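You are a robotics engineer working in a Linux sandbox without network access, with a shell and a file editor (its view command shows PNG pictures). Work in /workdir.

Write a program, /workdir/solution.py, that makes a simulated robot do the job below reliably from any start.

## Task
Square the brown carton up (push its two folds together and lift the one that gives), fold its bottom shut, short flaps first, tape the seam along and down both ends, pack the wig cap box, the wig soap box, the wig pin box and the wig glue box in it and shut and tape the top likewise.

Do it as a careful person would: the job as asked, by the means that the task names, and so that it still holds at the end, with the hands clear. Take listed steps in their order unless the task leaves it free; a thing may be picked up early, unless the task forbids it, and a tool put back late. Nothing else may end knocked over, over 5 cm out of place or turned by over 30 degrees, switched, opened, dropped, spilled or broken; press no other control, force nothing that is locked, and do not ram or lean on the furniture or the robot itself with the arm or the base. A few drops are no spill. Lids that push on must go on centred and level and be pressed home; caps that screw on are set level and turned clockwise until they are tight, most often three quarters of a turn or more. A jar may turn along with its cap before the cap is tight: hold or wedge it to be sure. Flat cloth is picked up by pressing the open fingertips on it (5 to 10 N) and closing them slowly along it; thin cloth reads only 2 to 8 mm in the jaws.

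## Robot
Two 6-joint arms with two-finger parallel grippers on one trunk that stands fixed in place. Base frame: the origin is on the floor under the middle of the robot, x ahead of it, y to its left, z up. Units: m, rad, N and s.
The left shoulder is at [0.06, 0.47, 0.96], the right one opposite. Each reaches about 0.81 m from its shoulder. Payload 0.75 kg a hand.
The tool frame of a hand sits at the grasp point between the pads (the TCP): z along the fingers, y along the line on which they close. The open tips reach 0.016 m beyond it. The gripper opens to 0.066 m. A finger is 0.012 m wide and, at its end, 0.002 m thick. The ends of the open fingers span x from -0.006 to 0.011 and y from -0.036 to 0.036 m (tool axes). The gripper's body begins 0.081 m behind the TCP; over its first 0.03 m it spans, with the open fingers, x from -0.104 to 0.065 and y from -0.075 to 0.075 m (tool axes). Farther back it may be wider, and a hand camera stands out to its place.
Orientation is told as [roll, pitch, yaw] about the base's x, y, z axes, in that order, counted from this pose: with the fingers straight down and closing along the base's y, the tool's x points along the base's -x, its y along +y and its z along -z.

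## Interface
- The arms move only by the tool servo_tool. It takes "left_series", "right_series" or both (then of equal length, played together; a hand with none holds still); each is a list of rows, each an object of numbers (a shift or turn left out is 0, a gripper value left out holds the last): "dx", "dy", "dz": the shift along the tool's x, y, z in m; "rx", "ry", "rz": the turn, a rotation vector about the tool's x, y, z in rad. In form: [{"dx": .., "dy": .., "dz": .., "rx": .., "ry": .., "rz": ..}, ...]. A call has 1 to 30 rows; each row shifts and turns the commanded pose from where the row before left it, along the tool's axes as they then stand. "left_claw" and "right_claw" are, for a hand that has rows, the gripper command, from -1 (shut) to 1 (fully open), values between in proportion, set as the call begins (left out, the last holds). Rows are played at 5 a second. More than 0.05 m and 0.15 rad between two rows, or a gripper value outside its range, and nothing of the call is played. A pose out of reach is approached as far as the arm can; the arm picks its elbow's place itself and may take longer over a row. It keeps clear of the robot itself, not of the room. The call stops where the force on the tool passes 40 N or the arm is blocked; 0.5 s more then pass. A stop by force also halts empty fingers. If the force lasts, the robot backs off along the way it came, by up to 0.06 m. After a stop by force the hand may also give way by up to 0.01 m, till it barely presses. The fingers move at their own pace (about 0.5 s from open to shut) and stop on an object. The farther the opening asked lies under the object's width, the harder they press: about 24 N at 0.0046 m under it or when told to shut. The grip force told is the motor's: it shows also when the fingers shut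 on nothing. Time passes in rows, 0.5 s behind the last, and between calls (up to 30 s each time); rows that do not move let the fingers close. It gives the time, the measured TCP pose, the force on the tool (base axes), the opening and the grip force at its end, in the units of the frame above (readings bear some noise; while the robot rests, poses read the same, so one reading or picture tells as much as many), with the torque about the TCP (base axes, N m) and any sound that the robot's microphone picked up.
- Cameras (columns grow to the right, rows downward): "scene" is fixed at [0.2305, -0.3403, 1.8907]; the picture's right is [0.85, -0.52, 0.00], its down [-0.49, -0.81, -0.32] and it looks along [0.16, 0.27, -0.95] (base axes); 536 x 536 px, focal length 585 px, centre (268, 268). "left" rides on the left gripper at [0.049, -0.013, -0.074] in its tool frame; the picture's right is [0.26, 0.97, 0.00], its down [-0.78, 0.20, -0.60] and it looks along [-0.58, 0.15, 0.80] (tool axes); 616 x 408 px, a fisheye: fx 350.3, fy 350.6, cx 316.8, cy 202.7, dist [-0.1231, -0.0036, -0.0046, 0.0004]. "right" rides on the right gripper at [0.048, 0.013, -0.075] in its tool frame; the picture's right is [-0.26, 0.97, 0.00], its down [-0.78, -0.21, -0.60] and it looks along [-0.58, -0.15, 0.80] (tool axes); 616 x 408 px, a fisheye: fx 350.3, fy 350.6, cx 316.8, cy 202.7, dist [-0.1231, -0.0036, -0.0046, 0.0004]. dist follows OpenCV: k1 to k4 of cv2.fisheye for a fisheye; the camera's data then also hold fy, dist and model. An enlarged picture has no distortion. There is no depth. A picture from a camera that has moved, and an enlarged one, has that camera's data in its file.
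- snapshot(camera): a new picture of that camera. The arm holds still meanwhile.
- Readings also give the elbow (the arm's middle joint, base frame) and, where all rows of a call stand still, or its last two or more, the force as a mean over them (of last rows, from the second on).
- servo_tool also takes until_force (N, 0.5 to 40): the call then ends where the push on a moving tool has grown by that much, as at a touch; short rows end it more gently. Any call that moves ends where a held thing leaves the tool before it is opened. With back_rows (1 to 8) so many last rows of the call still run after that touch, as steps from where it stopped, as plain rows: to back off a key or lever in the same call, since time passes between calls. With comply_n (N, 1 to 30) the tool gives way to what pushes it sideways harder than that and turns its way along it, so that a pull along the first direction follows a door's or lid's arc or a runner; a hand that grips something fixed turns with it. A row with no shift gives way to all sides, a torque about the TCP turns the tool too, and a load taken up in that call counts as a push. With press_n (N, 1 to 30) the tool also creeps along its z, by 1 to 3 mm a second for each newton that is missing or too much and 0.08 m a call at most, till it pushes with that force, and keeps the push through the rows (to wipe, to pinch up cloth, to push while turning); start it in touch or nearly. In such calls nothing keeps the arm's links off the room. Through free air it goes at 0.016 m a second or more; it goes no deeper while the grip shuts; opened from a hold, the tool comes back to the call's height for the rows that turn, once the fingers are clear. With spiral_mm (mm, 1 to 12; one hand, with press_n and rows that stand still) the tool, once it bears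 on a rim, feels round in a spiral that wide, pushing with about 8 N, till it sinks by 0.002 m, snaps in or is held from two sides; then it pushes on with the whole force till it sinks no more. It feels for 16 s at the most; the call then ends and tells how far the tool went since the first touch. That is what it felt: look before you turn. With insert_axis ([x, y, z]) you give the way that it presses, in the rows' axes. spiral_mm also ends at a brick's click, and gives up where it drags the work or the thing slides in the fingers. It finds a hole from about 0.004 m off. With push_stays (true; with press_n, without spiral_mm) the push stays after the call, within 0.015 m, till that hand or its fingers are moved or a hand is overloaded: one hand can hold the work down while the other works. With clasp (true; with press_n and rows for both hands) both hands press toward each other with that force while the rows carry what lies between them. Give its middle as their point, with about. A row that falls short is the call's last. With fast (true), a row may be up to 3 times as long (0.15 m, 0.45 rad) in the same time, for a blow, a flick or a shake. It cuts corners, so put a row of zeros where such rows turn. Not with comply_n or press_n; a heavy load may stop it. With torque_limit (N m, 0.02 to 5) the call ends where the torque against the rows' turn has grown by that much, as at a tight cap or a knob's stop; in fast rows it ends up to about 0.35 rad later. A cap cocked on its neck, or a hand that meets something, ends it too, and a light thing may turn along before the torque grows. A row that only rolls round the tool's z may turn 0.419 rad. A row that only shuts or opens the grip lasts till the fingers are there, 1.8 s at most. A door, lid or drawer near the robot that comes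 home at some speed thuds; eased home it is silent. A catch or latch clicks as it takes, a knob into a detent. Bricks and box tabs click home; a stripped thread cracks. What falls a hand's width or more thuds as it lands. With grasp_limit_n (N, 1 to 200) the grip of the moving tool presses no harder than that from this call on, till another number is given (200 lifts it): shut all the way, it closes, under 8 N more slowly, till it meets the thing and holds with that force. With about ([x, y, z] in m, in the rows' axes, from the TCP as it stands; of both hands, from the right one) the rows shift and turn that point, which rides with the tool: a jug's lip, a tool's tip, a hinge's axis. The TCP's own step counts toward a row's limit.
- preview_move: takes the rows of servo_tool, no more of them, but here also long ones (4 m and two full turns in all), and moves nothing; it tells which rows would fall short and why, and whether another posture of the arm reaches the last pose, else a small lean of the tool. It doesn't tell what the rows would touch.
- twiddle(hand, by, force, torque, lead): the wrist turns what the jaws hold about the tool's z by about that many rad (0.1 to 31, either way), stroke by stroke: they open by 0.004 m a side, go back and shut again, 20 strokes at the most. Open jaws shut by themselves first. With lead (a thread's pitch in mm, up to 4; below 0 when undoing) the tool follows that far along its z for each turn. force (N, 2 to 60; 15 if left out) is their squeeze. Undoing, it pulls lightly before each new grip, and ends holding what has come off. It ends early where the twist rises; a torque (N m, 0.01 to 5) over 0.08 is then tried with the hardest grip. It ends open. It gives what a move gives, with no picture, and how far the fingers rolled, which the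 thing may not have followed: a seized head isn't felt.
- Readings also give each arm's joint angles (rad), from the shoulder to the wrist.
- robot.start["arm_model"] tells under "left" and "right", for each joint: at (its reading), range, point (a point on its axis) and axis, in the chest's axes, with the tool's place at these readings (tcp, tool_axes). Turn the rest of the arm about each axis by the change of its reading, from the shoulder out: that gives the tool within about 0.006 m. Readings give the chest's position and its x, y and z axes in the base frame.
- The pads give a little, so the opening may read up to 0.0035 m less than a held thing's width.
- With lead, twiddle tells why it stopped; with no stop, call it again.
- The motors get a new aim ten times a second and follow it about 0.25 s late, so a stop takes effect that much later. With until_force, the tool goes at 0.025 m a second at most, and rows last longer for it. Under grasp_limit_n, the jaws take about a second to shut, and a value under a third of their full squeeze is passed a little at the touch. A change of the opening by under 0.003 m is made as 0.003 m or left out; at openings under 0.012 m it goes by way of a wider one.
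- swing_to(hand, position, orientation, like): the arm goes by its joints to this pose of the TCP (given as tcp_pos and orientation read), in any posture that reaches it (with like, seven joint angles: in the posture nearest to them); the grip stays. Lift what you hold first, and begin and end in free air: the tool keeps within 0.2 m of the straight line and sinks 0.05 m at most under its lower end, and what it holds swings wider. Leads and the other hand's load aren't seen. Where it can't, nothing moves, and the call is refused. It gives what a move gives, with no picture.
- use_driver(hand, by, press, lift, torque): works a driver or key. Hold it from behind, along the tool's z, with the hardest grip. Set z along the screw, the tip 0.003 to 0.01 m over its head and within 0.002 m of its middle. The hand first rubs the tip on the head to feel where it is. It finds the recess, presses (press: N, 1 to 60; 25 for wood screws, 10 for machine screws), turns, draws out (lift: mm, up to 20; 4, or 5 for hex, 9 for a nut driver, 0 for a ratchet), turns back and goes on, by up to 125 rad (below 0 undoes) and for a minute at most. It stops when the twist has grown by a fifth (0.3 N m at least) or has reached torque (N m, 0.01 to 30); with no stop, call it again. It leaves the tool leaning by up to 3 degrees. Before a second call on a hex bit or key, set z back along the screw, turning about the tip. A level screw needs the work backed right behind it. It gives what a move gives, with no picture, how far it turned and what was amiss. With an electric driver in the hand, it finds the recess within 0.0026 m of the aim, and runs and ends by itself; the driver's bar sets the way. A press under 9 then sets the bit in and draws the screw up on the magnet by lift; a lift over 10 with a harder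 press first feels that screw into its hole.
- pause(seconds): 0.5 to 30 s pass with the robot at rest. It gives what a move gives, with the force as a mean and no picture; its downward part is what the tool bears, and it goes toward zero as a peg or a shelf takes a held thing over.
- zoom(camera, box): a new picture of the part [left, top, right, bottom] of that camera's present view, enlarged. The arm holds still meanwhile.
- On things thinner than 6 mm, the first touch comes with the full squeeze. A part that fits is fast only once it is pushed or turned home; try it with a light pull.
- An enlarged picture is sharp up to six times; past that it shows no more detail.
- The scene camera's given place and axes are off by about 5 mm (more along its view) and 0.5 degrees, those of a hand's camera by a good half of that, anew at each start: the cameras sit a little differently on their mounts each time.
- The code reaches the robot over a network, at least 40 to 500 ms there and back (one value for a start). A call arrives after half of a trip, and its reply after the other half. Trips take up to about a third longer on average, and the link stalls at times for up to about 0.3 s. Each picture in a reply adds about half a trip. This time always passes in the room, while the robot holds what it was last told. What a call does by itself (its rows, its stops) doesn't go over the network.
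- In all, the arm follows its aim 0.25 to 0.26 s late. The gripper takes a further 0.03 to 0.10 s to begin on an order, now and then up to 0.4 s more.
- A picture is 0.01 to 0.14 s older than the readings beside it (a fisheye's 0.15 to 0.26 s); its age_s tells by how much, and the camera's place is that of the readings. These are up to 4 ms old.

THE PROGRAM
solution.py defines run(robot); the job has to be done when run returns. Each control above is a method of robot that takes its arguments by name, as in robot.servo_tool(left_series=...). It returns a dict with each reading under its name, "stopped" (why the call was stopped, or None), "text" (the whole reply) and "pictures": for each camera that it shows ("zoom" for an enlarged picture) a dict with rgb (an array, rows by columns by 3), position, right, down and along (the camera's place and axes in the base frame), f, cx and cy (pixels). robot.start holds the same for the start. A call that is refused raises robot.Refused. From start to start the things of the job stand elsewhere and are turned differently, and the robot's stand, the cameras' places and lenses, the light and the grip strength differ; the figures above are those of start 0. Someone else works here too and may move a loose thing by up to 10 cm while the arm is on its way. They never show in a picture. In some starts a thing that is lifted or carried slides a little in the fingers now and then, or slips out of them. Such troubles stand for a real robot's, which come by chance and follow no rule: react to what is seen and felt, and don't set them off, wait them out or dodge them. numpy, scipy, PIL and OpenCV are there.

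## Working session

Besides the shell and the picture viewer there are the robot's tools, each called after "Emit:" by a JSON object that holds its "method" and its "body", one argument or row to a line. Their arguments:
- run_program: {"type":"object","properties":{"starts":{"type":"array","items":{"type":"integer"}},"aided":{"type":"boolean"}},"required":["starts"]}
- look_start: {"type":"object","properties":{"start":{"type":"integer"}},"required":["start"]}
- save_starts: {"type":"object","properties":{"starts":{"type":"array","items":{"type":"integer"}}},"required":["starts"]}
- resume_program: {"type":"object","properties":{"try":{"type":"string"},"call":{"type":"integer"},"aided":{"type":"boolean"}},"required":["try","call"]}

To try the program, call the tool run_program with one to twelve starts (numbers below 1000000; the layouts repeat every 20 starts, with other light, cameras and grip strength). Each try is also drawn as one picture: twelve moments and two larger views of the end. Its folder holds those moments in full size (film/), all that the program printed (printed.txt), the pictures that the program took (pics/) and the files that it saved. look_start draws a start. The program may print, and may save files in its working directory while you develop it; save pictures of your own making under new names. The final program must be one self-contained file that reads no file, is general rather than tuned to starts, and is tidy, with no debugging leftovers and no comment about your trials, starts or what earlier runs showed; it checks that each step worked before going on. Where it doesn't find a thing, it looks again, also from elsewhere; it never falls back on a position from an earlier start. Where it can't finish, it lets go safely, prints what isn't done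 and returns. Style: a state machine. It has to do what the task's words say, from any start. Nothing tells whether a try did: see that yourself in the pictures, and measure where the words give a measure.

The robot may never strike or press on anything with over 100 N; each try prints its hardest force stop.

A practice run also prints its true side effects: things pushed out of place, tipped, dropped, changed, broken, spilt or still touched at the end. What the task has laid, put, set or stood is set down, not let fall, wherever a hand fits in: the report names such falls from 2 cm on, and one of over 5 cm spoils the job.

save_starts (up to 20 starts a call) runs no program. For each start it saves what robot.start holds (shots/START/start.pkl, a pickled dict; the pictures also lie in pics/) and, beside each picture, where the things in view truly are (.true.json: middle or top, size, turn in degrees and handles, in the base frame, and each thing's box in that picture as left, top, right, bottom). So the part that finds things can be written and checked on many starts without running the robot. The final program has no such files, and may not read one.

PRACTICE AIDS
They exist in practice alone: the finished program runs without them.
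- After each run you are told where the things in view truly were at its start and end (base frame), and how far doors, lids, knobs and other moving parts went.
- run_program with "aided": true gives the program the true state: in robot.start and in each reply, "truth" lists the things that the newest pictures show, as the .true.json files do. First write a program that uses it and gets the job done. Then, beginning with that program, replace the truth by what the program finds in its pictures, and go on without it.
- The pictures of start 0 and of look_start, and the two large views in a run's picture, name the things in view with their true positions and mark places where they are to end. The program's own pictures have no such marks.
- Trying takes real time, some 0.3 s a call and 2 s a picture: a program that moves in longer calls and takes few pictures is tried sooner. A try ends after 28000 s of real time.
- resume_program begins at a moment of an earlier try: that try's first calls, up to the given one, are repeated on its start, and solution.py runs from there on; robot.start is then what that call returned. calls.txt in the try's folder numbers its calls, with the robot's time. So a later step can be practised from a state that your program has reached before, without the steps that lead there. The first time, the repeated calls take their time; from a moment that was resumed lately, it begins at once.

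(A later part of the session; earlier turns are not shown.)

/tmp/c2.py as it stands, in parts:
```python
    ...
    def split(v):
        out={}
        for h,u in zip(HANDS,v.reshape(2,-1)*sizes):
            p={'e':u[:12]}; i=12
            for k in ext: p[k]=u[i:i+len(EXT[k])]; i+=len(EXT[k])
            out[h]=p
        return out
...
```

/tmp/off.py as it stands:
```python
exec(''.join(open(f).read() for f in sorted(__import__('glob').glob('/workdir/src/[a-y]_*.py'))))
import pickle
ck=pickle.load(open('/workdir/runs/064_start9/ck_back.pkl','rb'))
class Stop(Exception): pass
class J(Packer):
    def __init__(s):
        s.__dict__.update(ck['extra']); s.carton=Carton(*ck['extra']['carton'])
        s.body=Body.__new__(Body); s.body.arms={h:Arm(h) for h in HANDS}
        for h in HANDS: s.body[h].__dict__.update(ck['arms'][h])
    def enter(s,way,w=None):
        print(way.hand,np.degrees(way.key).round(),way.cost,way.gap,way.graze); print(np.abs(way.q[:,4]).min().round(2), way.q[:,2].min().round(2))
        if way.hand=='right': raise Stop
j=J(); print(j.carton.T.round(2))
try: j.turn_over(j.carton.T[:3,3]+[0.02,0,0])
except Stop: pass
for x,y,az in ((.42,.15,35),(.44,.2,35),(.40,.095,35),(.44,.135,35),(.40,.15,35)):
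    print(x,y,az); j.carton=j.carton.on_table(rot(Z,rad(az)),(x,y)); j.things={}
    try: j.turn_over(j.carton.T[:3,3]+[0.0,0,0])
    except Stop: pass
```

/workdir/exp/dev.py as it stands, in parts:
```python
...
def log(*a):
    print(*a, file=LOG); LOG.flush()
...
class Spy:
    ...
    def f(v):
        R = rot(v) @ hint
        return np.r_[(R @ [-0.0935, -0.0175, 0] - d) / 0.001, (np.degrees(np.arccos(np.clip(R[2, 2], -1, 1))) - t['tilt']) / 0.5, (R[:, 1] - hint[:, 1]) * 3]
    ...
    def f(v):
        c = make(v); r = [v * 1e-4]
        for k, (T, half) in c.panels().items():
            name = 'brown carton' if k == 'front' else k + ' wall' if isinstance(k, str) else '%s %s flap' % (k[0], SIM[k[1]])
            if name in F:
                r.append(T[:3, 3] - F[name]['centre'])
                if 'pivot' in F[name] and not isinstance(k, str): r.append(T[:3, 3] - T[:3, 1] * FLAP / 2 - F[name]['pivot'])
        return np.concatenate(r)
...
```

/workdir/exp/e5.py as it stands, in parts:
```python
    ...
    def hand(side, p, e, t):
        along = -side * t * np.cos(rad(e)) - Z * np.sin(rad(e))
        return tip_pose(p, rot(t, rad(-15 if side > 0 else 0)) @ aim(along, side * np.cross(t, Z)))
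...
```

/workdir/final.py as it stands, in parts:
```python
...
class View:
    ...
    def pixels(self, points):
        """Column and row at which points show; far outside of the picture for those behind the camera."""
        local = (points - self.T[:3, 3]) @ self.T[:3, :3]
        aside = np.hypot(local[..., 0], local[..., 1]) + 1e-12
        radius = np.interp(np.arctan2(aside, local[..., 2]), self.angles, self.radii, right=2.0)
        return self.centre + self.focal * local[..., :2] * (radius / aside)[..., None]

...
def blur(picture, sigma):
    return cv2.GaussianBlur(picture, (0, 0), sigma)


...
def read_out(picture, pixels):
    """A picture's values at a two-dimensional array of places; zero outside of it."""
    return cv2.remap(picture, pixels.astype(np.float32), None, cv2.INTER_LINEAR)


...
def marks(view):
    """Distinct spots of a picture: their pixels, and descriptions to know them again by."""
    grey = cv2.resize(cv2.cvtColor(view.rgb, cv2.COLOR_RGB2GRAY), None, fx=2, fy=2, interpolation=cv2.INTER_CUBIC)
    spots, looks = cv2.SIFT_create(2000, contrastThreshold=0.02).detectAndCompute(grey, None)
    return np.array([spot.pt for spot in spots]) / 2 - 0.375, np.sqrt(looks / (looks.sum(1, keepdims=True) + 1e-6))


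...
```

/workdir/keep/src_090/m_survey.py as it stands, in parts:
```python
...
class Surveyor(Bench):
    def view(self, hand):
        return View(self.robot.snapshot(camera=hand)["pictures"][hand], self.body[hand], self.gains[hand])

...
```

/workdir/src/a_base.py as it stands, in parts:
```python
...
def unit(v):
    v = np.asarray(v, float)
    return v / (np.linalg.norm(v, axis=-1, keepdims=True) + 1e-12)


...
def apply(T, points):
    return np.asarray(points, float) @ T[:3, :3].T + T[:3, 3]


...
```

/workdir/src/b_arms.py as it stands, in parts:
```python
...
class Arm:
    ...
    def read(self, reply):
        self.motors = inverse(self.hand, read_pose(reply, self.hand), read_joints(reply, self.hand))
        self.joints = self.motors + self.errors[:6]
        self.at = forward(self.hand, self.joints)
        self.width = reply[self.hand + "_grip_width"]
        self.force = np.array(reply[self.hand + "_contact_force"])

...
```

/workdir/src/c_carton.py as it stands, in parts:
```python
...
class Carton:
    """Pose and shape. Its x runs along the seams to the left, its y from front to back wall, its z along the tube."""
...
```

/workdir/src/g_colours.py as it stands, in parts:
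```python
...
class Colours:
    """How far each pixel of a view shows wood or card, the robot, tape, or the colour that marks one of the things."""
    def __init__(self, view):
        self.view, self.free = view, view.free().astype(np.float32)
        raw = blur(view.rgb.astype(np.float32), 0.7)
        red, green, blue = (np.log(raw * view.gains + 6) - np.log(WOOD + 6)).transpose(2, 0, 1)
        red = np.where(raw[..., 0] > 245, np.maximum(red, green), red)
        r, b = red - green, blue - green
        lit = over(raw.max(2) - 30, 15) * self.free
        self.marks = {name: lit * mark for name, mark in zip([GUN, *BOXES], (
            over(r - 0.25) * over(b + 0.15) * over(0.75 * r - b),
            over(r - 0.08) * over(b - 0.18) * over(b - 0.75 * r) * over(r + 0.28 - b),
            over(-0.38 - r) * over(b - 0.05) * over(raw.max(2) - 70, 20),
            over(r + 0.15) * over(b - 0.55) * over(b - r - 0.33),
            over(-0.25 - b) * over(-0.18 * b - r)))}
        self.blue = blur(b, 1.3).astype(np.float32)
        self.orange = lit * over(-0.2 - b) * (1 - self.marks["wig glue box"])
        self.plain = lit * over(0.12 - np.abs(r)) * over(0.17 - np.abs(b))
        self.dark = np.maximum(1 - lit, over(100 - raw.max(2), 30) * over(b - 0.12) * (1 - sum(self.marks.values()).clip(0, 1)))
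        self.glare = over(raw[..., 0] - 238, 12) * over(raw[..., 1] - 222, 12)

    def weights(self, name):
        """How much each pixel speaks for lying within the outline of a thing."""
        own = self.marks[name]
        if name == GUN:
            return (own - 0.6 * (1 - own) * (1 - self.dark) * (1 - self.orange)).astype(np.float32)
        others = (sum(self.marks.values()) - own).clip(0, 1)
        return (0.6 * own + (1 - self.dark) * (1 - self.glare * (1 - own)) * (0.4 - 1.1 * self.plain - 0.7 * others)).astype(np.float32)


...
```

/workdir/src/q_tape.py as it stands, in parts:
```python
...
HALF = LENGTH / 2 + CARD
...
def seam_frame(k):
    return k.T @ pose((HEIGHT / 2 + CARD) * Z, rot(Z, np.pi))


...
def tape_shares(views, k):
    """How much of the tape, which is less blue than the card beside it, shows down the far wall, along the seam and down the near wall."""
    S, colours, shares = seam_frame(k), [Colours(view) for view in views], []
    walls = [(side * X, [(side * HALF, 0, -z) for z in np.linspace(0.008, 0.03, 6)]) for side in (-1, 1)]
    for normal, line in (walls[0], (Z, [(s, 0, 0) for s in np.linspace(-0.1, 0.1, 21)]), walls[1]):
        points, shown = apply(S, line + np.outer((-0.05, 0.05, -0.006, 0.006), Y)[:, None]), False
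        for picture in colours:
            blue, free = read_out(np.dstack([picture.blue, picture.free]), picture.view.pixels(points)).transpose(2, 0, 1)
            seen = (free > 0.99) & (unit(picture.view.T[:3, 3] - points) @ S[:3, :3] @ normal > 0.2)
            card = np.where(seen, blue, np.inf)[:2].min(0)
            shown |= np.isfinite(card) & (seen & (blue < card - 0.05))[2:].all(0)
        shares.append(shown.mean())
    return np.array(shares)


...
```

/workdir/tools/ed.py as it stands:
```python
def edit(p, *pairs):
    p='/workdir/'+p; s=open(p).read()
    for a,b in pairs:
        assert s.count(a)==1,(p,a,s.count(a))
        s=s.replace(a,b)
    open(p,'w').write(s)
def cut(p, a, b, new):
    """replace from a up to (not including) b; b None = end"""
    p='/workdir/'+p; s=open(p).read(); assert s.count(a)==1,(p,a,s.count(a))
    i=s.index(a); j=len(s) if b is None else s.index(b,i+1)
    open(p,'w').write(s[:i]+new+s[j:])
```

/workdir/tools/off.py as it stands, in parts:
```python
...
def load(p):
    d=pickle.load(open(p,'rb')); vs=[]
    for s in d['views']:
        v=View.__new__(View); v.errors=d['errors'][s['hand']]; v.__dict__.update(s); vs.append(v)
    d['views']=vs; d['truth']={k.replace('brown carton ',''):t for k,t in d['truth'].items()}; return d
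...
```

```bash
cd /workdir && cat src/f_edges.py | sed -n 1,141p; cat exp/dev2.py
```

```text
# ---------------------------------------------------------------- fitting outlines to the edges in pictures

DIRECTIONS = 12
COARSE, MIDDLING, FINE = 4.5, 2.2, 1.0


class Edges:
    """How much more clearly than its neighbourhood each pixel of a view lies on an edge, by direction and coarseness."""

    def __init__(self, view):
        self.view = view
        picture = blur(np.log(view.rgb.astype(np.float32) + 15), 0.8)
        across, down = (cv2.Sobel(picture, -1, *order, scale=0.125) for order in ((1, 0), (0, 1)))
        free = view.free() > 0
        u, v = np.mgrid[-9:10, -9:10][::-1]
        self.maps = {size: [] for size in (COARSE, MIDDLING, FINE)}
        for angle in np.arange(DIRECTIONS) * np.pi / DIRECTIONS:
            c, s = float(np.cos(angle)), float(np.sin(angle))
            stroke = np.exp(-((u * c + v * s) / 4.0) ** 2 / 2 - ((v * c - u * s) / 0.5) ** 2 / 2).astype(np.float32)
            slope = cv2.filter2D(down * c - across * s, -1, stroke / stroke.sum())
            sharp = np.sqrt(((slope - 0.8 * blur(slope, 2.5)) ** 2).mean(2))
            clear = sharp ** 2 / (sharp ** 2 + 0.012 ** 2) * free
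            for size, maps in self.maps.items():
                maps.append((blur(clear, 0.7 * size) - blur(clear, 3 * size) / np.maximum(blur(free.astype(np.float32), 3 * size), 0.2)) * free)
        self.maps = {size: np.pad(np.array(maps), ((0, 0), (1, 1), (1, 1))) for size, maps in self.maps.items()}

    def support(self, points, steps, size, shifts):
        """The length in pixels of some short pieces of outline, and how much of it lies on edges for each shift.

        Pieces that cover each other count once.
        """
        middle, ahead = self.view.pixels(np.array([points, points + steps / 2])).astype(np.float32)
        length, way = 2 * np.linalg.norm(ahead - middle, axis=1), unit(ahead - middle).astype(np.float32)
        normal = way[:, ::-1] * np.float32([-1, 1])
        along, aside = (np.abs(axis @ middle.T - (axis * middle).sum(1, keepdims=True)) for axis in (way, normal))
        shared = np.clip((length + length[:, None]) / 2 - along, 0, np.minimum(length, length[:, None]))
        covered = (shared * np.clip(1.3 - aside / (2.5 * size), 0, 1) * (np.abs(way @ way.T) > 0.96)).sum(1)
        length = length ** 2 / (covered + 1e-6)
        maps = self.maps[size]
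        at = np.clip(self.view.pixels(points + shifts[:, None]) + 1, 0, np.array(maps.shape[:0:-1]) - 1)
        at[..., 1] += np.round(np.arctan2(way[:, 1], way[:, 0]) / np.pi * DIRECTIONS) % DIRECTIONS * maps.shape[1]
        return length.sum(), read_out(maps.reshape(-1, maps.shape[2]), at) @ length


def rims(blocks, eye, step=0.016):
    """The edges of flat blocks that face an eye, in short pieces: their middles, and the vectors along them."""
    points, steps = [], []
    for T, half in blocks:
        local = (eye - T[:3, 3]) @ T[:3, :3]
        face = np.sign(local[2]) * half[2] * T[:3, 2]
        for along, aside in ((0, 1), (1, 0)):
            count = int(2 * half[along] / step) + 1
            run = np.outer((2 * np.arange(count) + 1) / count - 1, half[along] * T[:3, along]) + T[:3, 3]
            side = np.sign(local[aside]) * half[aside] * T[:3, aside]
            lines = [face + side, face - side] + [side - face] * bool(abs(local[aside]) > half[aside])
            points += [run + line for line in lines]
            steps.append(np.tile(2 * half[along] / count * T[:3, along], (len(lines) * count, 1)))
    return np.concatenate(points), np.concatenate(steps)


def in_sight(points, eye, blocks):
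    """Which points no flat block hides from an eye."""
    frames, halves = np.array([inv(T) for T, _ in blocks]), np.array([half for _, half in blocks])
    near = np.einsum("mij,nj->nmi", frames[:, :3, :3], points) + frames[:, :3, 3]
    way = np.einsum("mij,nj->nmi", frames[:, :3, :3], unit(eye - points))
    far = -near[..., 2] / (way[..., 2] + 1e-9)
    within = (np.abs(near + far[..., None] * way)[..., :2] < halves[:, :2] + 0.0012).all(-1)
    return ~(within & (far > 0.0005)).any(1)


def outline_support(edges, blocks, size, shifts=np.zeros((1, 3))):
    """The length in sight of the blocks' outlines in some views, and how much of it lies on edges for each shift."""
    total, found = 0.0, np.zeros(len(shifts))
    for picture in edges:
        points, steps = rims(blocks, picture.view.T[:3, 3])
        seen = in_sight(points, picture.view.T[:3, 3], blocks)
        length, support = picture.support(points[seen], steps[seen], size, shifts)
        total, found = total + length, found + support
    return total, found


def climb(score, values, steps, rounds=3):
    """The values near the given ones that score best, found by trying steps that get smaller."""
    values, best = np.array(values, float), score(values)
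    for scale in 0.5 ** np.arange(rounds):
        for _ in range(6):
            before = best
            for step in np.diag(steps * scale)[np.flatnonzero(steps)]:
                for trial in (values + step, values - step):
                    gained = score(trial)
                    if gained > best:
                        values, best = trial, gained
                        break
            if best == before:
                break
    return values, best


def grid(reach, step):
    run = np.arange(-round(reach / step), round(reach / step) + 1) * step
    return np.array([(x, y, 0) for x in run for y in run])


def fit_carton(edges, guess, reach, turn):
    """The carton that fits some views best and rests on the table as a guess does, with its score."""
    def made(values):
        x, y, heading, corner = values[:4]
        return Carton(guess.T, corner, np.r_[guess.flaps[:4], values[4:]]).on_table(rot(Z, heading) @ guess.T[:3, :3], (x, y))

    def score(size):
        def scored(values):
            length, support = outline_support(edges, made(values).faces(), size)
            return support[0] - 0.03 * length - 20 * np.abs(values - start)[3:].sum()
        return scored

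    start = np.r_[guess.T[:2, 3], 0, guess.corner, guess.flaps[4:]]
    shifts, tops = grid(reach, 0.005), []
    for heading in np.linspace(-turn, turn, 2 * round(turn / rad(3)) + 1):
        values = start + heading * np.eye(8)[2]
        support = outline_support(edges, made(values).faces(), COARSE, shifts)[1]
        tops.append((support.max(), values + np.r_[shifts[support.argmax(), :2], np.zeros(6)]))
    steps = np.r_[0.003, 0.003, rad(2), rad(2) * (guess.corner > rad(5) and not guess.floored()), np.zeros(4)]
    values = max(tops, key=lambda top: top[0])[1]
    skews = np.outer((-5, 0, 5) if steps[3] else (0,), steps * np.eye(8)[3])
    values = max((climb(score(MIDDLING), values + skew, steps, 1) for skew in skews), key=lambda fit: fit[1])[0]
    for flap, most in ((4, 90), (6, 90), (5, 114), (7, 114)):
        if guess.stands() and not guess.shut() and (most == 90 or values[[4, 6]].min() < rad(35)):
            angles = np.outer(rad(np.arange(most, -55, -4)) - values[flap], np.eye(8)[flap])
            values, steps[flap] = max(values + angles, key=score(MIDDLING)), rad(3)
    if values[[4, 6]].min() > rad(66):
        values[[4, 6]], steps[4:] = np.pi / 2, 0
    values, best = climb(score(FINE), climb(score(MIDDLING), values, steps, 1)[0], 0.6 * steps, 2)
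    return made(values), best


def clearness(edges, carton):
    """How clearly a carton's outline shows in some views."""
    length, support = outline_support(edges, carton.faces(), FINE)
    return support[0] / (length + 100)
def gun_now(j, hand='left'):
    b = j.body; t = b.robot.truth['red tape gun']; A = b[hand].at; d = unit(np.array(t['centre']) - t['handles'][0]); y = A[:3, 1]
    x = unit(d - y * (d @ y)); return gun_truth(b.robot, np.column_stack([x, y, np.cross(x, y)]))
def gcheck(j, tag):
    b = j.body; G = gun_now(j); T = inv(b['left'].at) @ G; I = lambda v: ','.join('%d' % round(x) for x in v)
    S = seam_frame(j.carton); L = inv(S) @ G
    log('[%d t%.0f] %s' % (b.robot.n, b.robot.t, tag), ' '.join('%s m %s F %s w%.1f' % (h[0].upper(), I(S[:3, :3].T @ b[h].miss() * 1000), I(S[:3, :3].T @ b[h].force), b[h].width * 1000) for h in HANDS),
        '| gun%s pinch %s pivot %.0f play %.1f roller %s lean %.0f axis %s' % ('' if 'red tape gun' in b.robot.fresh else ' OLD', I(apply(inv(T), [0, 0, TIP - 0.004]) * 1000), np.degrees(np.arctan2(T[2, 0], -T[0, 0])), np.degrees(np.arcsin(T[1, 0])),
        I(apply(L, ROLLER) * 1000), np.degrees(np.arctan2(-L[0, 0], -L[2, 0])), I(L[:3, 2] * 57.3)), 'own %.0f %.0f' % (np.degrees(np.arctan2(G[2, 1], -G[2, 0])), np.degrees(np.arcsin(G[2, 2]))), 'grip %.1f' % b.reply['left_grip_force'])
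    return G
def dump_views(j, name, views, **more):
    pickle.dump(dict(views=[dict(v.__dict__) for v in views], truth=dict(j.robot.truth), fresh=list(j.robot.fresh), errors={h: j.body[h].errors for h in HANDS},
                     joints={h: (j.body[h].joints, j.body[h].width) for h in HANDS}, **more), open('v_%s.pkl' % name, 'wb'))

# dev wrapper for the state machine: logs against the truth when aided, dumps views, checkpoints at each state
I_ = lambda v: ','.join('%d' % round(x) for x in v)
class DevJob(Job):
    def __init__(self, robot):
        b, extra = begin(robot)
        Job.__init__(self, b.robot) if CK is None else None
        self.robot, self.body = b.robot, b
        if extra:
            state = dict(extra); LAST[0] = Carton(state.pop('LAST'))
            for k, v in state.items():
                if k in ('carton',): v = v and Carton(*v)
                if k == 'maybe': v = [Carton(*x) for x in v]
                if k == 'pick': w = Way.__new__(Way); w.__dict__.update(v); v = w
                setattr(self, k, v)
            self.visits[self.state, self.taped] -= 1
    troubles = 0
    def note(self, *w):
        log('   ', *w); self.troubles += w[0] == 'TROUBLE'
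    def aided(self): return bool(self.robot.truth)
    def entering(self, state):
        log('STATE %s [%d t%.0f]' % (state, self.robot.n, self.robot.t))
        s = {k: v for k, v in self.__dict__.items() if k not in ('robot', 'body')}; pk = lambda c: (c.T, c.corner, c.flaps)
        if self.carton is not None: s['carton'] = pk(self.carton)
        s['maybe'] = [pk(c) for c in self.maybe]
        if 'pick' in s: s['pick'] = dict(s['pick'].__dict__)
        pickle.dump(dict(n=self.robot.n, arms={h: self.body[h].__dict__ for h in HANDS}, scene={k: v for k, v in SCENE.items() if k != 'rgb'}, extra=dict(s, LAST=LAST[0].T if LAST[0] is not None else pose()), truth=self.robot.truth), open('ck_%d.pkl' % self.robot.n, 'wb'))
    def hands(self, tag):
        b = self.body
        return '[%d t%.0f] %s ' % (self.robot.n, self.robot.t, tag) + ' '.join('%s m %s w%.0f' % (h[0].upper(), I_(b[h].miss() * 1000), b[h].width * 1000) for h in HANDS if b[h].goal is not None)
    def truek(self, near):
        if not any(k in self.robot.fresh for k in ('left wall', 'right wall', 'back wall')) or sum('flap' in k or 'wall' in k for k in self.robot.fresh) < 3: return None
        Ts = [near.T] + ([LAST[0].T] if LAST[0] is not None else [])
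        cands = [T @ np.diag(d) for T in Ts for d in ([1., 1, 1, 1], [1., -1, -1, 1], [-1., -1, 1, 1], [-1., 1, -1, 1])]
        k = LAST[0] = min((carton_truth(self.robot, T) for T in cands), key=lambda c: c.err); err = k.err
        if k.T[:3, 2] @ near.T[:3, 2] < 0: k = k.flipped()
        if k.T[:3, 0] @ near.T[:3, 0] < 0: k = Carton(k.T @ np.diag([-1., -1, 1, 1]), k.corner, k.flaps[[2, 3, 0, 1, 6, 7, 4, 5]])
        k.err = err
        return k
    def kstr(self, k):
        return '%s az%.0f ez %s co%.0f fl %s' % (I_(k.T[:3, 3] * 1000), np.degrees(np.arctan2(-k.T[0, 1], k.T[1, 1]) if abs(k.T[2, 0]) > .7 else k.heading()), I_(k.T[:3, 2] * 10), np.degrees(k.corner), I_(np.degrees(k.flaps[4:])))
    def check(self, tag):
        k = self.truek(self.carton) if self.aided() else None
        log('  ' + self.hands(tag), '| true ' + self.kstr(k) if k else '')
    def dump(self, name, views, **more):
        if DUMP: dump_views(self, '%03d_%s' % (self.robot.n, name) if name != 'cal' else name, views, **more)
    def kcheck(self, views, k, q, fits):
        t = self.truek(k) if self.aided() else None
        log('  SEEN', self.kstr(k), 'q%.2f' % q, I_(sorted((f[1] for f in fits), reverse=True)[:4]), '| true ' + self.kstr(t) if t else '')
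        pk = lambda c: (c.T, c.corner, c.flaps)
        self.dump('look', views, carton=pk(t or k), belief=pk(self.carton), seen=pk(k), maybe=[pk(c) for c in self.maybe])
    def tcheck(self, name, T, q, colours):
        t = self.robot.fresh.get(name) or self.robot.truth.get(name)
        log('  FOUND', name, I_(T[:3, 3] * 1000), 'y%.0f q%.2f' % (np.degrees(np.arctan2(T[1, 0], T[0, 0])), q), '| true %s y%s t%s' % (I_(np.array(t['centre']) * 1000), t['yaw'], t.get('tilt')) if t else '')
        if len(colours) < 3: self.dump(name.split()[1], [c.view for c in colours], name_=name, T=T)
    def hcheck(self, views, values, q):
        log('  HELD', I_(values[:3] * 1000), I_(np.degrees(values[3:])), 'q%.2f' % q); self.dump('held', views, tool=self.body['left'].at); self.gcheck('held')
    def gcheck(self, tag):
        if self.aided() and 'red tape gun' in self.robot.truth: gcheck(self, tag)
        else: log('  ' + self.hands(tag))
    def bcheck(self, name, tag):
        t = self.robot.truth.get(name)
        log('  ' + self.hands(tag), '| %s in carton %s in tool %s yaw %s tilt %s' % ('' if name in self.robot.fresh else 'OLD', I_(apply(inv(self.carton.T), t['centre']) * 1000), I_(apply(inv(self.body['right'].at), t['centre']) * 1000), t['yaw'], t.get('tilt')) if t else '')
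    def may(self, state):
        return Job.may(self, state) and not (STOP and STOP(self, state))
    def give_up(self, trouble):
        log('GIVE UP', self.state, trouble)
        if not (STOP and STOP(self, self.state)): Job.give_up(self, trouble)
def run(robot):
    j = DevJob(robot)
    try: j.run()
    except Exception as e:
        import traceback; log(traceback.format_exc()); print('FAILED', repr(e))
    log('END', j.state, 'taped', j.taped, j.unpacked, 't%.0f' % j.robot.t); print('END', j.state, j.taped, len(j.unpacked))
DUMP, STOP = True, lambda j, state: j.troubles > 4 and state == 'look'
```

```bash
cd /workdir && ls runs/100_start21/v_* | tail -20 | xargs -n1 basename | tr '\n' ' '; cat tools/vw.py; grep -n "tape \[" runs/100_start*/log.txt runs/096_start*/log.txt
```

```text
v_583_tape.pkl v_590_look.pkl v_594_tape.pkl v_599_tape.pkl v_621_held.pkl v_658_held.pkl v_673_tape.pkl v_680_look.pkl v_684_tape.pkl v_689_tape.pkl v_710_held.pkl v_748_held.pkl v_763_tape.pkl v_770_look.pkl v_774_tape.pkl v_779_tape.pkl v_800_held.pkl v_812_held.pkl v_827_tape.pkl v_cal.pkl # vw.py RUN_startN dumpglob... [env C cols, S scale] -> /tmp/m.png
import os; exec(open('/workdir/tools/off.py').read())
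ims=[]
for g in sys.argv[2:]:
    r,g=(g.split(':') if ':' in g else (sys.argv[1],g))
    for f in sorted(glob.glob('/workdir/runs/%s/v_%s*.pkl'%(r,g))):
        for v in load(f)['views']: ims.append(v.rgb)
m=tile(ims,int(os.environ.get('C',2))); s=float(os.environ.get('S',1)); save(cv2.resize(m,None,fx=s,fy=s,interpolation=cv2.INTER_AREA))
runs/100_start21/log.txt:114:STATE tape [191 t430]
runs/100_start21/log.txt:177:    tape [1. 1. 1.]
runs/100_start21/log.txt:408:STATE tape [529 t1077]
runs/100_start21/log.txt:472:    tape [0.1667 1.     1.    ]
runs/100_start21/log.txt:495:STATE tape [621 t1237]
runs/100_start21/log.txt:558:    tape [0. 1. 1.]
runs/100_start21/log.txt:581:STATE tape [710 t1398]
runs/100_start21/log.txt:645:    tape [0.1667 1.     1.    ]
runs/100_start25/log.txt:114:STATE tape [188 t434]
runs/100_start25/log.txt:179:    tape [1. 1. 1.]
runs/100_start25/log.txt:413:STATE tape [528 t1128]
runs/100_start25/log.txt:477:    tape [1. 1. 1.]
runs/100_start26/log.txt:138:STATE tape [224 t456]
runs/100_start26/log.txt:202:    tape [1. 1. 1.]
runs/100_start28/log.txt:145:STATE tape [232 t444]
runs/100_start28/log.txt:207:    tape [1. 1. 1.]
runs/100_start28/log.txt:436:STATE tape [567 t976]
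runs/100_start28/log.txt:499:    tape [1. 1. 1.]
runs/100_start30/log.txt:114:STATE tape [191 t419]
runs/100_start30/log.txt:178:    tape [1. 1. 1.]
runs/100_start30/log.txt:411:STATE tape [535 t1056]
runs/100_start30/log.txt:474:    tape [0.6667 1.     1.    ]
runs/100_start34/log.txt:122:STATE tape [203 t448]
runs/100_start34/log.txt:186:    tape [1. 1. 1.]
runs/100_start37/log.txt:114:STATE tape [191 t380]
runs/100_start37/log.txt:176:    tape [1. 1. 1.]
runs/100_start37/log.txt:397:STATE tape [516 t914]
runs/100_start37/log.txt:459:    tape [1. 1. 1.]
runs/096_start0/log.txt:138:STATE tape [222 t504]
runs/096_start0/log.txt:201:    tape [1. 1. 1.]
runs/096_start0/log.txt:431:STATE tape [562 t1083]
runs/096_start0/log.txt:497:    tape [1. 1. 1.]
runs/096_start1/log.txt:114:STATE tape [190 t381]
runs/096_start1/log.txt:178:    tape [1. 1. 1.]
runs/096_start1/log.txt:505:STATE tape [630 t1244]
runs/096_start1/log.txt:537:    tape [0. 0. 0.]
runs/096_start10/log.txt:114:STATE tape [189 t443]
runs/096_start10/log.txt:177:    tape [1. 1. 1.]
runs/096_start12/log.txt:105:STATE tape [176 t398]
runs/096_start12/log.txt:168:    tape [1. 1. 1.]
runs/096_start12/log.txt:398:STATE tape [512 t1076]
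runs/096_start12/log.txt:462:    tape [1. 1. 1.]
runs/096_start6/log.txt:138:STATE tape [221 t468]
runs/096_start6/log.txt:200:    tape [1. 1. 1.]
runs/096_start9/log.txt:105:STATE tape [178 t361]
```

```bash
cd /workdir && cat tools/off.py; python3 tools/vw.py 100_start21 590_look 680_look
```

```text
# offline access to the sources and to dumped views
import sys,glob,pickle,time
exec(''.join(open(f).read() for f in sorted(glob.glob('/workdir/src/[a-y]_*.py'))))
np.set_printoptions(precision=3,suppress=True,linewidth=200)
def load(p):
    d=pickle.load(open(p,'rb')); vs=[]
    for s in d['views']:
        v=View.__new__(View); v.errors=d['errors'][s['hand']]; v.__dict__.update(s); vs.append(v)
    d['views']=vs; d['truth']={k.replace('brown carton ',''):t for k,t in d['truth'].items()}; return d
def save(im,p='/tmp/m.png'): cv2.imwrite(p,np.ascontiguousarray(im[...,::-1]) if im.ndim==3 else im)
def tile(ims,c):
    ims=list(ims)+[np.zeros_like(ims[0])]*(-len(ims)%c); return np.vstack([np.hstack(ims[i:i+c]) for i in range(0,len(ims),c)])
def draw(v,blocks,col=(0,255,0),im=None):
    im=v.rgb.copy() if im is None else im; p,s=rims(blocks,v.T[:3,3]); ok=in_sight(p,v.T[:3,3],blocks)
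    for a in v.pixels(p[ok]): cv2.circle(im,tuple(int(x*8) for x in a),6,col,-1,cv2.LINE_AA,3)
    return im
def kdiff(a,b):
    return '%s az %.1f co %.1f fl %s'%(((a.T[:3,3]-b.T[:3,3])*1000).round(1),np.degrees(wrap(np.arctan2(a.T[1,0],a.T[0,0])-np.arctan2(b.T[1,0],b.T[0,0]))),np.degrees(a.corner-b.corner),np.degrees(a.flaps-b.flaps)[4:].round())
def cal(s):
    f=(glob.glob('/workdir/keep/d*/%d_v_cal.pkl'%s)+glob.glob('/workdir/keep/cal_%d.pkl'%s))[0]; d=load(f)
    G={h:white_balance([v for v in d['views'] if v.hand==h]) for h in HANDS}
    for v in d['views']: v.gains=G[v.hand]
    return d
def tpose(t): return pose(t['centre'],rot(Z,rad(t['yaw'])))
def tdiff(a,b,period=360): return '%s %.1f'%(((a[:3,3]-b[:3,3])*1000).round(1),np.degrees(wrap(np.arctan2(a[1,0],a[0,0])-np.arctan2(b[1,0],b[0,0]),rad(period))))
```

View /tmp/m.png

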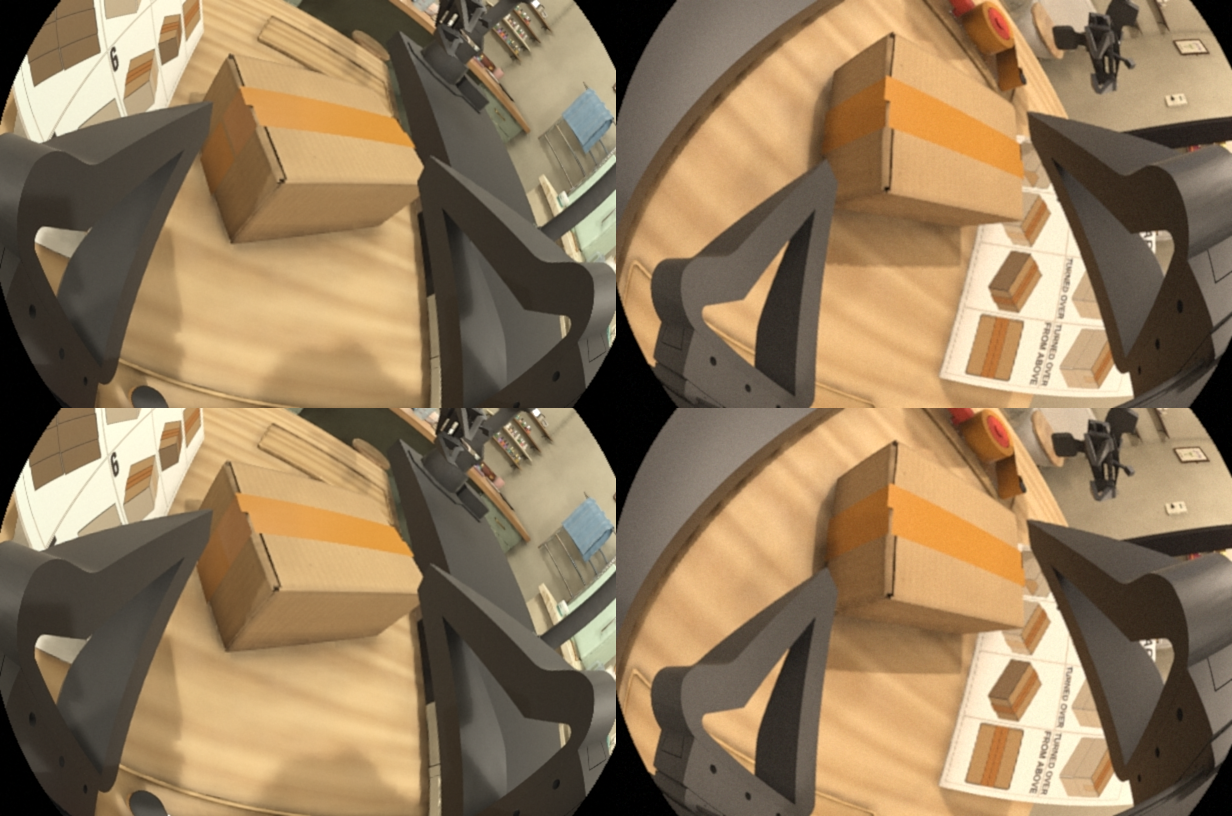

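```bash
cd /workdir && cat > /tmp/ts.py <<'E'
exec(open('/workdir/tools/off.py').read())
import re
for lg in sorted(glob.glob('/workdir/runs/09[5-9]_start*/log.txt')+glob.glob('/workdir/runs/1*_start*/log.txt')):
    L=open(lg).read().split('\n'); r=lg.split('/')[-2]
    st=[(l.split()[1],int(l.split('[')[1].split()[0])) for l in L if l.startswith('STATE')]
    for (a,n),(b,m) in zip(st,st[1:]+[('end',9999)]):
        if a!='inspect': continue
        fs=[f for f in sorted(glob.glob('/workdir/runs/%s/v_*_look.pkl'%r)) if n<int(f.split('v_')[1][:3])<=m]
        if not fs: continue
        d=load(fs[-1]); k=Carton(*d['seen']); S=seam_frame(k); out=[]
        cols=[Colours(v) for v in d['views']]
        for normal,line in ((-X,[(-HALF,0,-z) for z in np.linspace(.008,.03,6)]),(Z,[(s,0,0) for s in np.linspace(-.1,.1,6)]),(X,[(HALF,0,-z) for z in np.linspace(.008,.03,6)])):
            pts=apply(S,line+np.outer((-.05,.05,-.006,.006),Y)[:,None])
            for p in cols:
                raw=blur(p.view.rgb.astype(np.float32),1.5); lg_=np.log(raw*p.view.gains+6)
                v=read_out(np.dstack([lg_[...,2]-lg_[...,1],lg_[...,0]-lg_[...,1],p.free]).astype(np.float32),p.view.pixels(pts))
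                seen=(v[...,2]>.99)&(unit(p.view.T[:3,3]-pts)@S[:3,:3]@normal>.2)
                if seen[2:].mean()>.5 and seen[:2].any():
                    b=np.where(seen,v[...,0],np.nan); rr=np.where(seen,v[...,1],np.nan)
                    out.append('%s%s b%.2f r%.2f'%('FTN'[int(normal[0])+1],p.view.hand[0],np.nanmedian(np.nanmin(b[:2],0)-np.nanmax(b[2:],0)),np.nanmedian(np.nanmin(rr[2:],0)-np.nanmax(rr[:2],0))))
        print(r,n,' | '.join(out))
E
python3 /tmp/ts.py 2>/dev/null
```

```text
095_start13 267 Fl b0.22 r0.14 | Tl b0.24 r0.13 | Tr b0.38 r0.11 | Nr b0.47 r0.18
095_start13 359 Fl b0.24 r0.14 | Tl b0.24 r0.12 | Tr b0.37 r0.11 | Nr b0.49 r0.18
095_start13 703 Tl b0.38 r0.15 | Tr b0.21 r0.12 | Nr b0.20 r0.11
095_start13 800 Fl b0.13 r0.12 | Tl b0.29 r0.14 | Tr b0.35 r0.15 | Nr b0.36 r0.14
095_start13 890 Fl b0.11 r0.12 | Tl b0.28 r0.14 | Tr b0.35 r0.10 | Nr b0.36 r0.15
095_start2 266 Fl b0.18 r0.12 | Tl b0.30 r0.14 | Tr b0.45 r0.16 | Nr b0.54 r0.20
095_start2 625 Fl b0.35 r0.16 | Tl b0.34 r0.15 | Tr b0.45 r0.16 | Nr b0.52 r0.22
096_start0 277 Fl b0.35 r0.16 | Tl b0.33 r0.14 | Tr b0.44 r0.16 | Nr b0.55 r0.21
096_start0 619 Fl b0.36 r0.16 | Tl b0.37 r0.15 | Tr b0.38 r0.11 | Nr b0.48 r0.19
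096_start1 245 Fl b0.29 r0.15 | Tl b0.25 r0.12 | Tr b0.45 r0.16 | Nr b0.50 r0.19
096_start1 658 Tl b-0.00 r-0.00 | Tr b-0.00 r-0.00
096_start10 243 Fl b0.27 r0.16 | Tl b0.30 r0.14 | Tr b0.44 r0.16 | Nr b0.48 r0.19
096_start12 230 Fl b0.14 r0.12 | Tl b0.26 r0.14 | Tr b0.46 r0.16 | Nr b0.52 r0.20
096_start12 566 Fl b0.21 r0.12 | Tl b0.30 r0.15 | Tr b0.40 r0.15 | Nr b0.37 r0.17
096_start6 274 Fl b0.24 r0.15 | Tl b0.23 r0.12 | Tr b0.44 r0.16 | Nr b0.56 r0.20
099_start9 241 Fl b0.24 r0.14 | Tl b0.27 r0.13 | Tr b0.46 r0.17 | Nr b0.55 r0.20
100_start21 245 Fl b0.26 r0.15 | Tl b0.33 r0.14 | Tr b0.44 r0.16 | Nr b0.48 r0.19
100_start21 583 Fl b0.04 r0.08 | Tl b0.34 r0.14 | Tr b0.43 r0.16 | Nr b0.31 r0.14
100_start21 673 Fl b0.02 r0.07 | Tl b0.37 r0.15 | Tr b0.44 r0.16 | Nr b0.32 r0.15
100_start21 763 Fl b0.02 r0.08 | Tl b0.33 r0.15 | Tr b0.43 r0.16 | Nr b0.32 r0.14
100_start25 244 Fl b0.30 r0.15 | Tl b0.29 r0.11 | Tr b0.38 r0.16 | Nr b0.54 r0.20
100_start25 583 Fl b0.37 r0.16 | Tl b0.37 r0.15 | Tr b0.36 r0.15 | Nr b0.47 r0.19
100_start26 280 Fl b0.31 r0.15 | Tl b0.29 r0.13 | Tr b0.39 r0.12 | Nr b0.51 r0.19
100_start28 286 Fl b0.28 r0.15 | Tl b0.28 r0.13 | Tr b0.33 r0.14 | Nr b0.56 r0.20
100_start28 621 Fl b0.33 r0.15 | Tl b0.31 r0.09 | Tr b0.35 r0.14 | Nr b0.41 r0.18
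100_start30 247 Fl b0.31 r0.15 | Tl b0.29 r0.14 | Tr b0.45 r0.16 | Nr b0.53 r0.19
100_start30 590 Fl b0.14 r0.11 | Tl b0.35 r0.15 | Tr b0.41 r0.15 | Nr b0.37 r0.14
100_start34 258 Fl b0.40 r0.16 | Tl b0.34 r0.14 | Tr b0.42 r0.15 | Nr b0.52 r0.21
100_start37 245 Fl b0.31 r0.15 | Tl b0.27 r0.13 | Tr b0.40 r0.16 | Nr b0.49 r0.19
100_start37 570 Fl b0.24 r0.13 | Tl b0.33 r0.15 | Tr b0.39 r0.16 | Nr b0.36 r0.15
```

```bash
cd /workdir && cat > /tmp/e.py <<'E'
exec(open('/workdir/tools/ed.py').read())
edit('src/g_colours.py',("        self.blue = blur(b, 1.3).astype(np.float32)\n","        self.warmth = blur(r - b / 4, 1.3).astype(np.float32)\n"),
 ("""        others = (sum(self.marks.values()) - own).clip(0, 1)
""","""        kin = self.marks["wig glue box"] * (name == "wig pin box")
        others = (sum(self.marks.values()) - own - kin).clip(0, 1)
"""))
edit('src/q_tape.py',("which is less blue than the card beside it","which is more orange than the card beside it"),
 ("""            blue, free = read_out(np.dstack([picture.blue, picture.free])""","""            warmth, free = read_out(np.dstack([picture.warmth, picture.free])"""),
 ("""            card = np.where(seen, blue, np.inf)[:2].min(0)
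            shown |= np.isfinite(card) & (seen & (blue < card - 0.05))[2:].all(0)""","""            card = np.where(seen, warmth, -np.inf)[:2].max(0)
            shown |= np.isfinite(card) & (seen & (warmth > card + 0.04))[2:].all(0)"""))
E
python3 /tmp/e.py; cat > /tmp/ts2.py <<'E'
exec(open('/workdir/tools/off.py').read())
for lg in sorted(glob.glob('/workdir/runs/09[5-9]_start*/log.txt')+glob.glob('/workdir/runs/1*_start*/log.txt')):
    L=open(lg).read().split('\n'); r=lg.split('/')[-2]
    st=[(l.split()[1],int(l.split('[')[1].split()[0])) for l in L if l.startswith('STATE')]
    o=[]
    for (a,n),(b,m) in zip(st,st[1:]+[('end',9999)]):
        if a!='inspect': continue
        fs=[f for f in sorted(glob.glob('/workdir/runs/%s/v_*_look.pkl'%r)) if n<int(f.split('v_')[1][:3])<=m]
        if not fs: continue
        d=load(fs[-1]); o.append('%d %s'%(n,tape_shares(d['views'],Carton(*d['seen'])).round(2)))
    if o: print(r,*o)
E
python3 /tmp/ts2.py; C=1 S=1 python3 tools/sl.py 100_start34 430 | cut -c1-220 | head -70
```

```text
095_start13 267 [1. 1. 1.] 359 [1. 1. 1.] 703 [0. 1. 1.] 800 [1. 1. 1.] 890 [1. 1. 1.]
095_start2 266 [1. 1. 1.] 625 [1. 1. 1.]
096_start0 277 [1. 1. 1.] 619 [1. 1. 1.]
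096_start1 245 [1. 1. 1.] 658 [0. 0. 0.]
096_start10 243 [1. 1. 1.]
096_start12 230 [1. 1. 1.] 566 [1. 1. 1.]
096_start6 274 [1. 1. 1.]
099_start9 241 [1. 1. 1.]
100_start21 245 [1. 1. 1.] 583 [1. 1. 1.] 673 [1. 1. 1.] 763 [1. 1. 1.]
100_start25 244 [1. 1. 1.] 583 [1. 1. 1.]
100_start26 280 [1. 1. 1.]
100_start28 286 [1. 1. 1.] 621 [1. 1. 1.]
100_start30 247 [1. 1. 1.] 590 [0.67 1.   1.  ]
100_start34 258 [1. 1. 1.]
100_start37 245 [1. 1. 1.] 570 [1. 1. 1.]
===== 100_start34 
  [439] down L m -1,1,3 w66 R m -2,0,-2 w58 |  in carton 217,-256,-33 in tool 8,-3,14 yaw -84.0 tilt 0 
  [441] lifted L m -1,1,3 w66 R m 1,1,0 w37 |  in carton 215,-254,33 in tool 5,0,9 yaw -82.0 tilt 7 
  [443] over L m -1,1,3 w66 R m 0,0,0 w36 |  in carton -1,-1,169 in tool 4,0,12 yaw -86.0 tilt 6 
  [444] in L m -1,1,3 w66 R m -1,-2,-4 w36 |  in carton -1,18,40 in tool 5,0,12 yaw -85.0 tilt 6 
  [445] low L m -1,1,3 w66 R m -1,0,-2 w36 |  in carton -1,19,14 in tool 5,0,11 yaw -85.0 tilt 6 
  [446] let go L m -1,1,3 w66 R m -2,0,-3 w48 |  in carton -2,20,1 in tool 9,0,23 yaw -86.0 tilt 0 
  [447] out L m -1,1,3 w66 R m 2,0,2 w48 |  in carton -2,20,1 in tool 49,5,168 yaw -86.0 tilt 0 
count@447 {389,7,792 az3 co89 -35,-1,-36,-2 q0.12} 
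look@465 {388,7,792 az4 co89 -33,-4,-37,2 q0.10} 
shift@472 
  [477] clasped L m -3,-3,1 w60 R m 2,1,1 w60 | true 391,6,792 az3 co88 fl -35,0,-33,0 
  [478] slid L m 3,4,-2 w60 R m -7,1,-1 w61 | true 392,103,792 az29 co88 fl -35,0,-36,0 
look@479 {388,104,792 az31 co89 -36,-2,-36,2 q0.11} 
short_flaps@488 
  [493] at L m -1,1,0 w57 R m -1,-2,0 w57 | true 391,103,792 az31 co88 fl -35,2,-36,0 
  [494] folded left L m 0,1,-9 w57 R m 2,1,1 w57 | true 389,102,792 az30 co88 fl -35,100,-36,5 
  [495] folded right L m -3,-1,-12 w58 R m -3,-2,-11 w57 | true 389,102,792 az30 co88 fl -35,102,-36,101 
look@497 {387,104,792 az30 co89 -36,58,-36,56 q0.12} 
tuck_in@504 
  [511] held L m -3,-4,3 w0 R m 3,0,-2 w0 | true 392,100,792 az29 co88 fl -35,141,-36,146 
look@512 {388,105,792 az30 co89 -36,81,-35,89 q0.11} 
tuck_in@519 
  [526] held L m -4,-5,0 w0 R m 4,-1,0 w0 | true 391,103,792 az30 co88 fl -35,141,-36,146 
look@527 {389,108,792 az32 co89 -34,80,-35,89 q0.10} 
tuck_in@534 
  [541] held L m -3,-5,1 w0 R m 3,0,-2 w0 | true 392,105,792 az30 co88 fl -35,141,-36,146 
look@542 {389,110,792 az32 co89 -37,80,-35,90 q0.11} **GIVE UP tuck_in a move was stopped: stopped in row 3 (right hand): the held thing left the tool; the commanded** **END tuck_in taped 1 [] t1190**
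```

```bash
cd /workdir && grep -n "TROUBLE\|STATE" runs/100_start34/log.txt | sed -n 1,200p | grep -B2 -A3 TROUBLE | cut -c1-250; grep -n "held\b" runs/100_start*/log.txt runs/096_start*/log.txt | grep -v "gun\|HELD" | awk -F'|' '{print $1, $2}' | grep -v "co1[23]" | cut -c1-170; 
```

```text
259:STATE count [351 t745]
264:STATE pack [357 t752]
273:    TROUBLE a move was stopped: stopped in row 3 (right hand): the held thing left the tool; the commanded pose is now the measured one
274:STATE retreat [369 t773]
275:STATE count [372 t778]
280:STATE pack [379 t787]
runs/100_start21/log.txt:71:  [136 t326] held L m -1,-2,0 w0 R m 1,0,0 w0   true 379,110,866 az35 ez 0,0,10 co93 fl -1,146,-1,138
runs/100_start21/log.txt:364:  [475 t979] held L m -2,-3,3 w0 R m 3,1,-3 w0   true 392,100,792 az33 ez 0,0,10 co87 fl -36,141,-36,146
runs/100_start25/log.txt:71:  [132 t326] held L m -1,-1,-3 w0 R m 1,-1,-4 w0   true 391,104,866 az35 ez 0,0,10 co92 fl -1,149,0,152
runs/100_start25/log.txt:357:  [459 t967] held L m -2,-3,2 w0 R m 3,0,-3 w0   true 388,105,792 az32 ez 0,0,10 co88 fl -39,141,-31,146
runs/100_start25/log.txt:369:  [474 t1026] held L m -2,-3,2 w0 R m 3,-1,-2 w0   true 389,104,792 az31 ez 0,0,10 co87 fl -39,141,-31,146
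runs/100_start26/log.txt:95:  [168 t367] held L m 0,0,-2 w0 R m 0,0,-4 w0   true 389,111,866 az35 ez 0,0,10 co91 fl -6,150,0,152
runs/100_start28/log.txt:102:  [174 t352] held L m 0,0,-2 w0 R m 1,0,-3 w0   true 377,106,866 az36 ez 0,0,10 co92 fl -1,146,0,152
runs/100_start28/log.txt:393:  [513 t896] held L m -3,-5,2 w0 R m 4,-1,-2 w0   true 381,100,793 az31 ez 0,0,10 co88 fl -36,141,-35,146
runs/100_start30/log.txt:71:  [135 t324] held L m 0,1,-3 w0 R m 0,-1,-3 w0   true 390,102,866 az36 ez 0,0,10 co90 fl -8,155,0,145
runs/100_start30/log.txt:356:  [466 t912] held L m -3,-5,3 w0 R m 4,0,-1 w0   true 390,104,792 az31 ez 0,0,10 co90 fl -39,141,-34,146
runs/100_start30/log.txt:368:  [481 t968] held L m -3,-4,5 w0 R m 3,-1,0 w0   true 393,105,792 az30 ez 0,0,10 co90 fl -39,141,-34,146
runs/100_start34/log.txt:79:  [147 t338] held L m 0,0,-2 w0 R m 0,1,3 w0   true 391,105,866 az36 ez 0,0,10 co93 fl -9,150,0,140
runs/100_start34/log.txt:272:  .. call 369 servo_tool ['stopped in row 3 (right hand): the held thing left the tool; the commanded pose is now the measured one'] 
runs/100_start34/log.txt:273:    TROUBLE a move was stopped: stopped in row 3 (right hand): the held thing left the tool; the commanded pose is now the measured one 
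runs/100_start34/log.txt:390:  [511 t1044] held L m -3,-4,3 w0 R m 3,0,-2 w0   true 392,100,792 az29 ez 0,0,10 co88 fl -35,141,-36,146
runs/100_start34/log.txt:402:  [526 t1104] held L m -4,-5,0 w0 R m 4,-1,0 w0   true 391,103,792 az30 ez 0,0,10 co88 fl -35,141,-36,146
runs/100_start34/log.txt:414:  [541 t1163] held L m -3,-5,1 w0 R m 3,0,-2 w0   true 392,105,792 az30 ez 0,0,10 co88 fl -35,141,-36,146
runs/100_start34/log.txt:421:GIVE UP tuck_in a move was stopped: stopped in row 3 (right hand): the held thing left the tool; the commanded pose is now the measured one 
runs/100_start37/log.txt:71:  [136 t292] held L m -1,0,-1 w0 R m 1,-1,-3 w0   true 390,109,866 az35 ez 0,0,10 co93 fl -1,150,-1,149
runs/100_start37/log.txt:354:  [462 t834] held L m -1,-4,3 w0 R m 5,1,-1 w0   true 392,98,792 az30 ez 0,0,10 co87 fl -37,141,-33,146
runs/096_start0/log.txt:71:  [132 t283] held L m 0,1,-2 w0 R m 1,2,12 w0   true 383,109,866 az35 ez 0,0,10 co92 fl -1,150,-2,131
runs/096_start0/log.txt:83:  [149 t346] held L m 0,2,-2 w0 R m 1,3,12 w0   true 383,109,866 az34 ez 0,0,10 co92 fl 1,147,-1,132
runs/096_start0/log.txt:95:  [165 t410] held L m 0,1,-3 w0 R m -1,-1,-3 w0   true 383,109,866 az34 ez 0,0,10 co92 fl 1,147,-1,152
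runs/096_start0/log.txt:388:  [506 t995] held L m -3,-5,2 w0 R m 3,0,-2 w0   true 389,103,792 az33 ez 0,0,10 co88 fl -36,141,-34,146
runs/096_start1/log.txt:71:  [135 t294] held L m -1,-1,0 w0 R m 0,1,-3 w0   true 388,106,866 az36 ez 0,0,10 co91 fl -2,148,0,146
runs/096_start1/log.txt:356:  [462 t902] held L m -2,-1,1 w0 R m 0,0,1 w0   true 390,104,792 az32 ez 0,0,10 co88 fl -35,140,-30,139
runs/096_start10/log.txt:71:  [133 t333] held L m -1,-1,-1 w0 R m 1,0,-2 w0   true 389,103,866 az35 ez 0,0,10 co92 fl -9,150,-2,147
runs/096_start10/log.txt:242:  .. call 330 servo_tool ['stopped in row 3 (right hand): the held thing left the tool; the commanded pose is now the measured one'] 
runs/096_start10/log.txt:243:    TROUBLE a move was stopped: stopped in row 3 (right hand): the held thing left the tool; the commanded pose is now the measured one 
runs/096_start10/log.txt:372:  [487 t1039] held L m -2,-4,2 w0 R m 4,1,0 w0   true 390,103,792 az32 ez 0,0,10 co87 fl -36,141,-34,146
runs/096_start10/log.txt:412:  [535 t1161] held L m -2,-3,3 w0 R m 4,-1,-1 w0   true 389,101,792 az29 ez 0,0,10 co87 fl -36,141,-41,147
runs/096_start10/log.txt:467:  [601 t1320] held L m -3,-5,3 w0 R m 4,-2,-3 w0   true 387,104,792 az26 ez 0,0,10 co87 fl -39,141,-34,146
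runs/096_start12/log.txt:62:  [119 t294] held L m 0,0,-4 w0 R m -1,-1,-2 w0   true 380,108,866 az36 ez 0,0,10 co93 fl -1,153,0,143
runs/096_start12/log.txt:355:  [458 t981] held L m -2,-3,3 w0 R m 3,-1,2 w0   true 377,105,792 az30 ez 0,0,10 co88 fl -36,141,-36,145
runs/096_start3/log.txt:71:  [138 t314] held L m -1,0,-2 w0 R m 3,1,10 w0   true 382,132,866 az35 ez 0,0,10 co92 fl -1,147,-1,131
runs/096_start3/log.txt:83:  [154 t376] held L m 0,1,-3 w0 R m 1,1,10 w0   true 383,131,866 az34 ez 0,0,10 co92 fl 0,146,-1,133
runs/096_start3/log.txt:123:  [204 t503] held L m 1,2,-5 w0 R m 1,1,10 w0   true 387,131,866 az38 ez 0,0,10 co90 fl 0,153,14,133
runs/096_start5/log.txt:71:  [135 t312] held L m 2,-2,13 w0 R m 1,1,6 w0   true 390,105,866 az36 ez 0,0,10 co92 fl -1,132,0,139
runs/096_start5/log.txt:112:  [185 t446] held L m 0,0,0 w0 R m 0,-1,-4 w0   true 387,103,866 az39 ez 0,0,10 co89 fl 6,143,5,141
runs/096_start5/log.txt:127:  .. call 204 servo_tool ['stopped in row 4 (right hand): the held thing left the tool; the commanded pose is now the measured one'] 
runs/096_start5/log.txt:128:    TROUBLE a move was stopped: stopped in row 4 (right hand): the held thing left the tool; the commanded pose is now the measured one 
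runs/096_start6/log.txt:95:  [166 t371] held L m -1,0,0 w0 R m 1,0,-4 w0   true 390,105,866 az35 ez 0,0,10 co91 fl -8,148,0,148
runs/096_start9/log.txt:62:  [121 t263] held L m -1,0,2 w0 R m -1,-1,-3 w0   true 386,113,866 az36 ez 0,0,10 co89 fl -2,147,0,150
```

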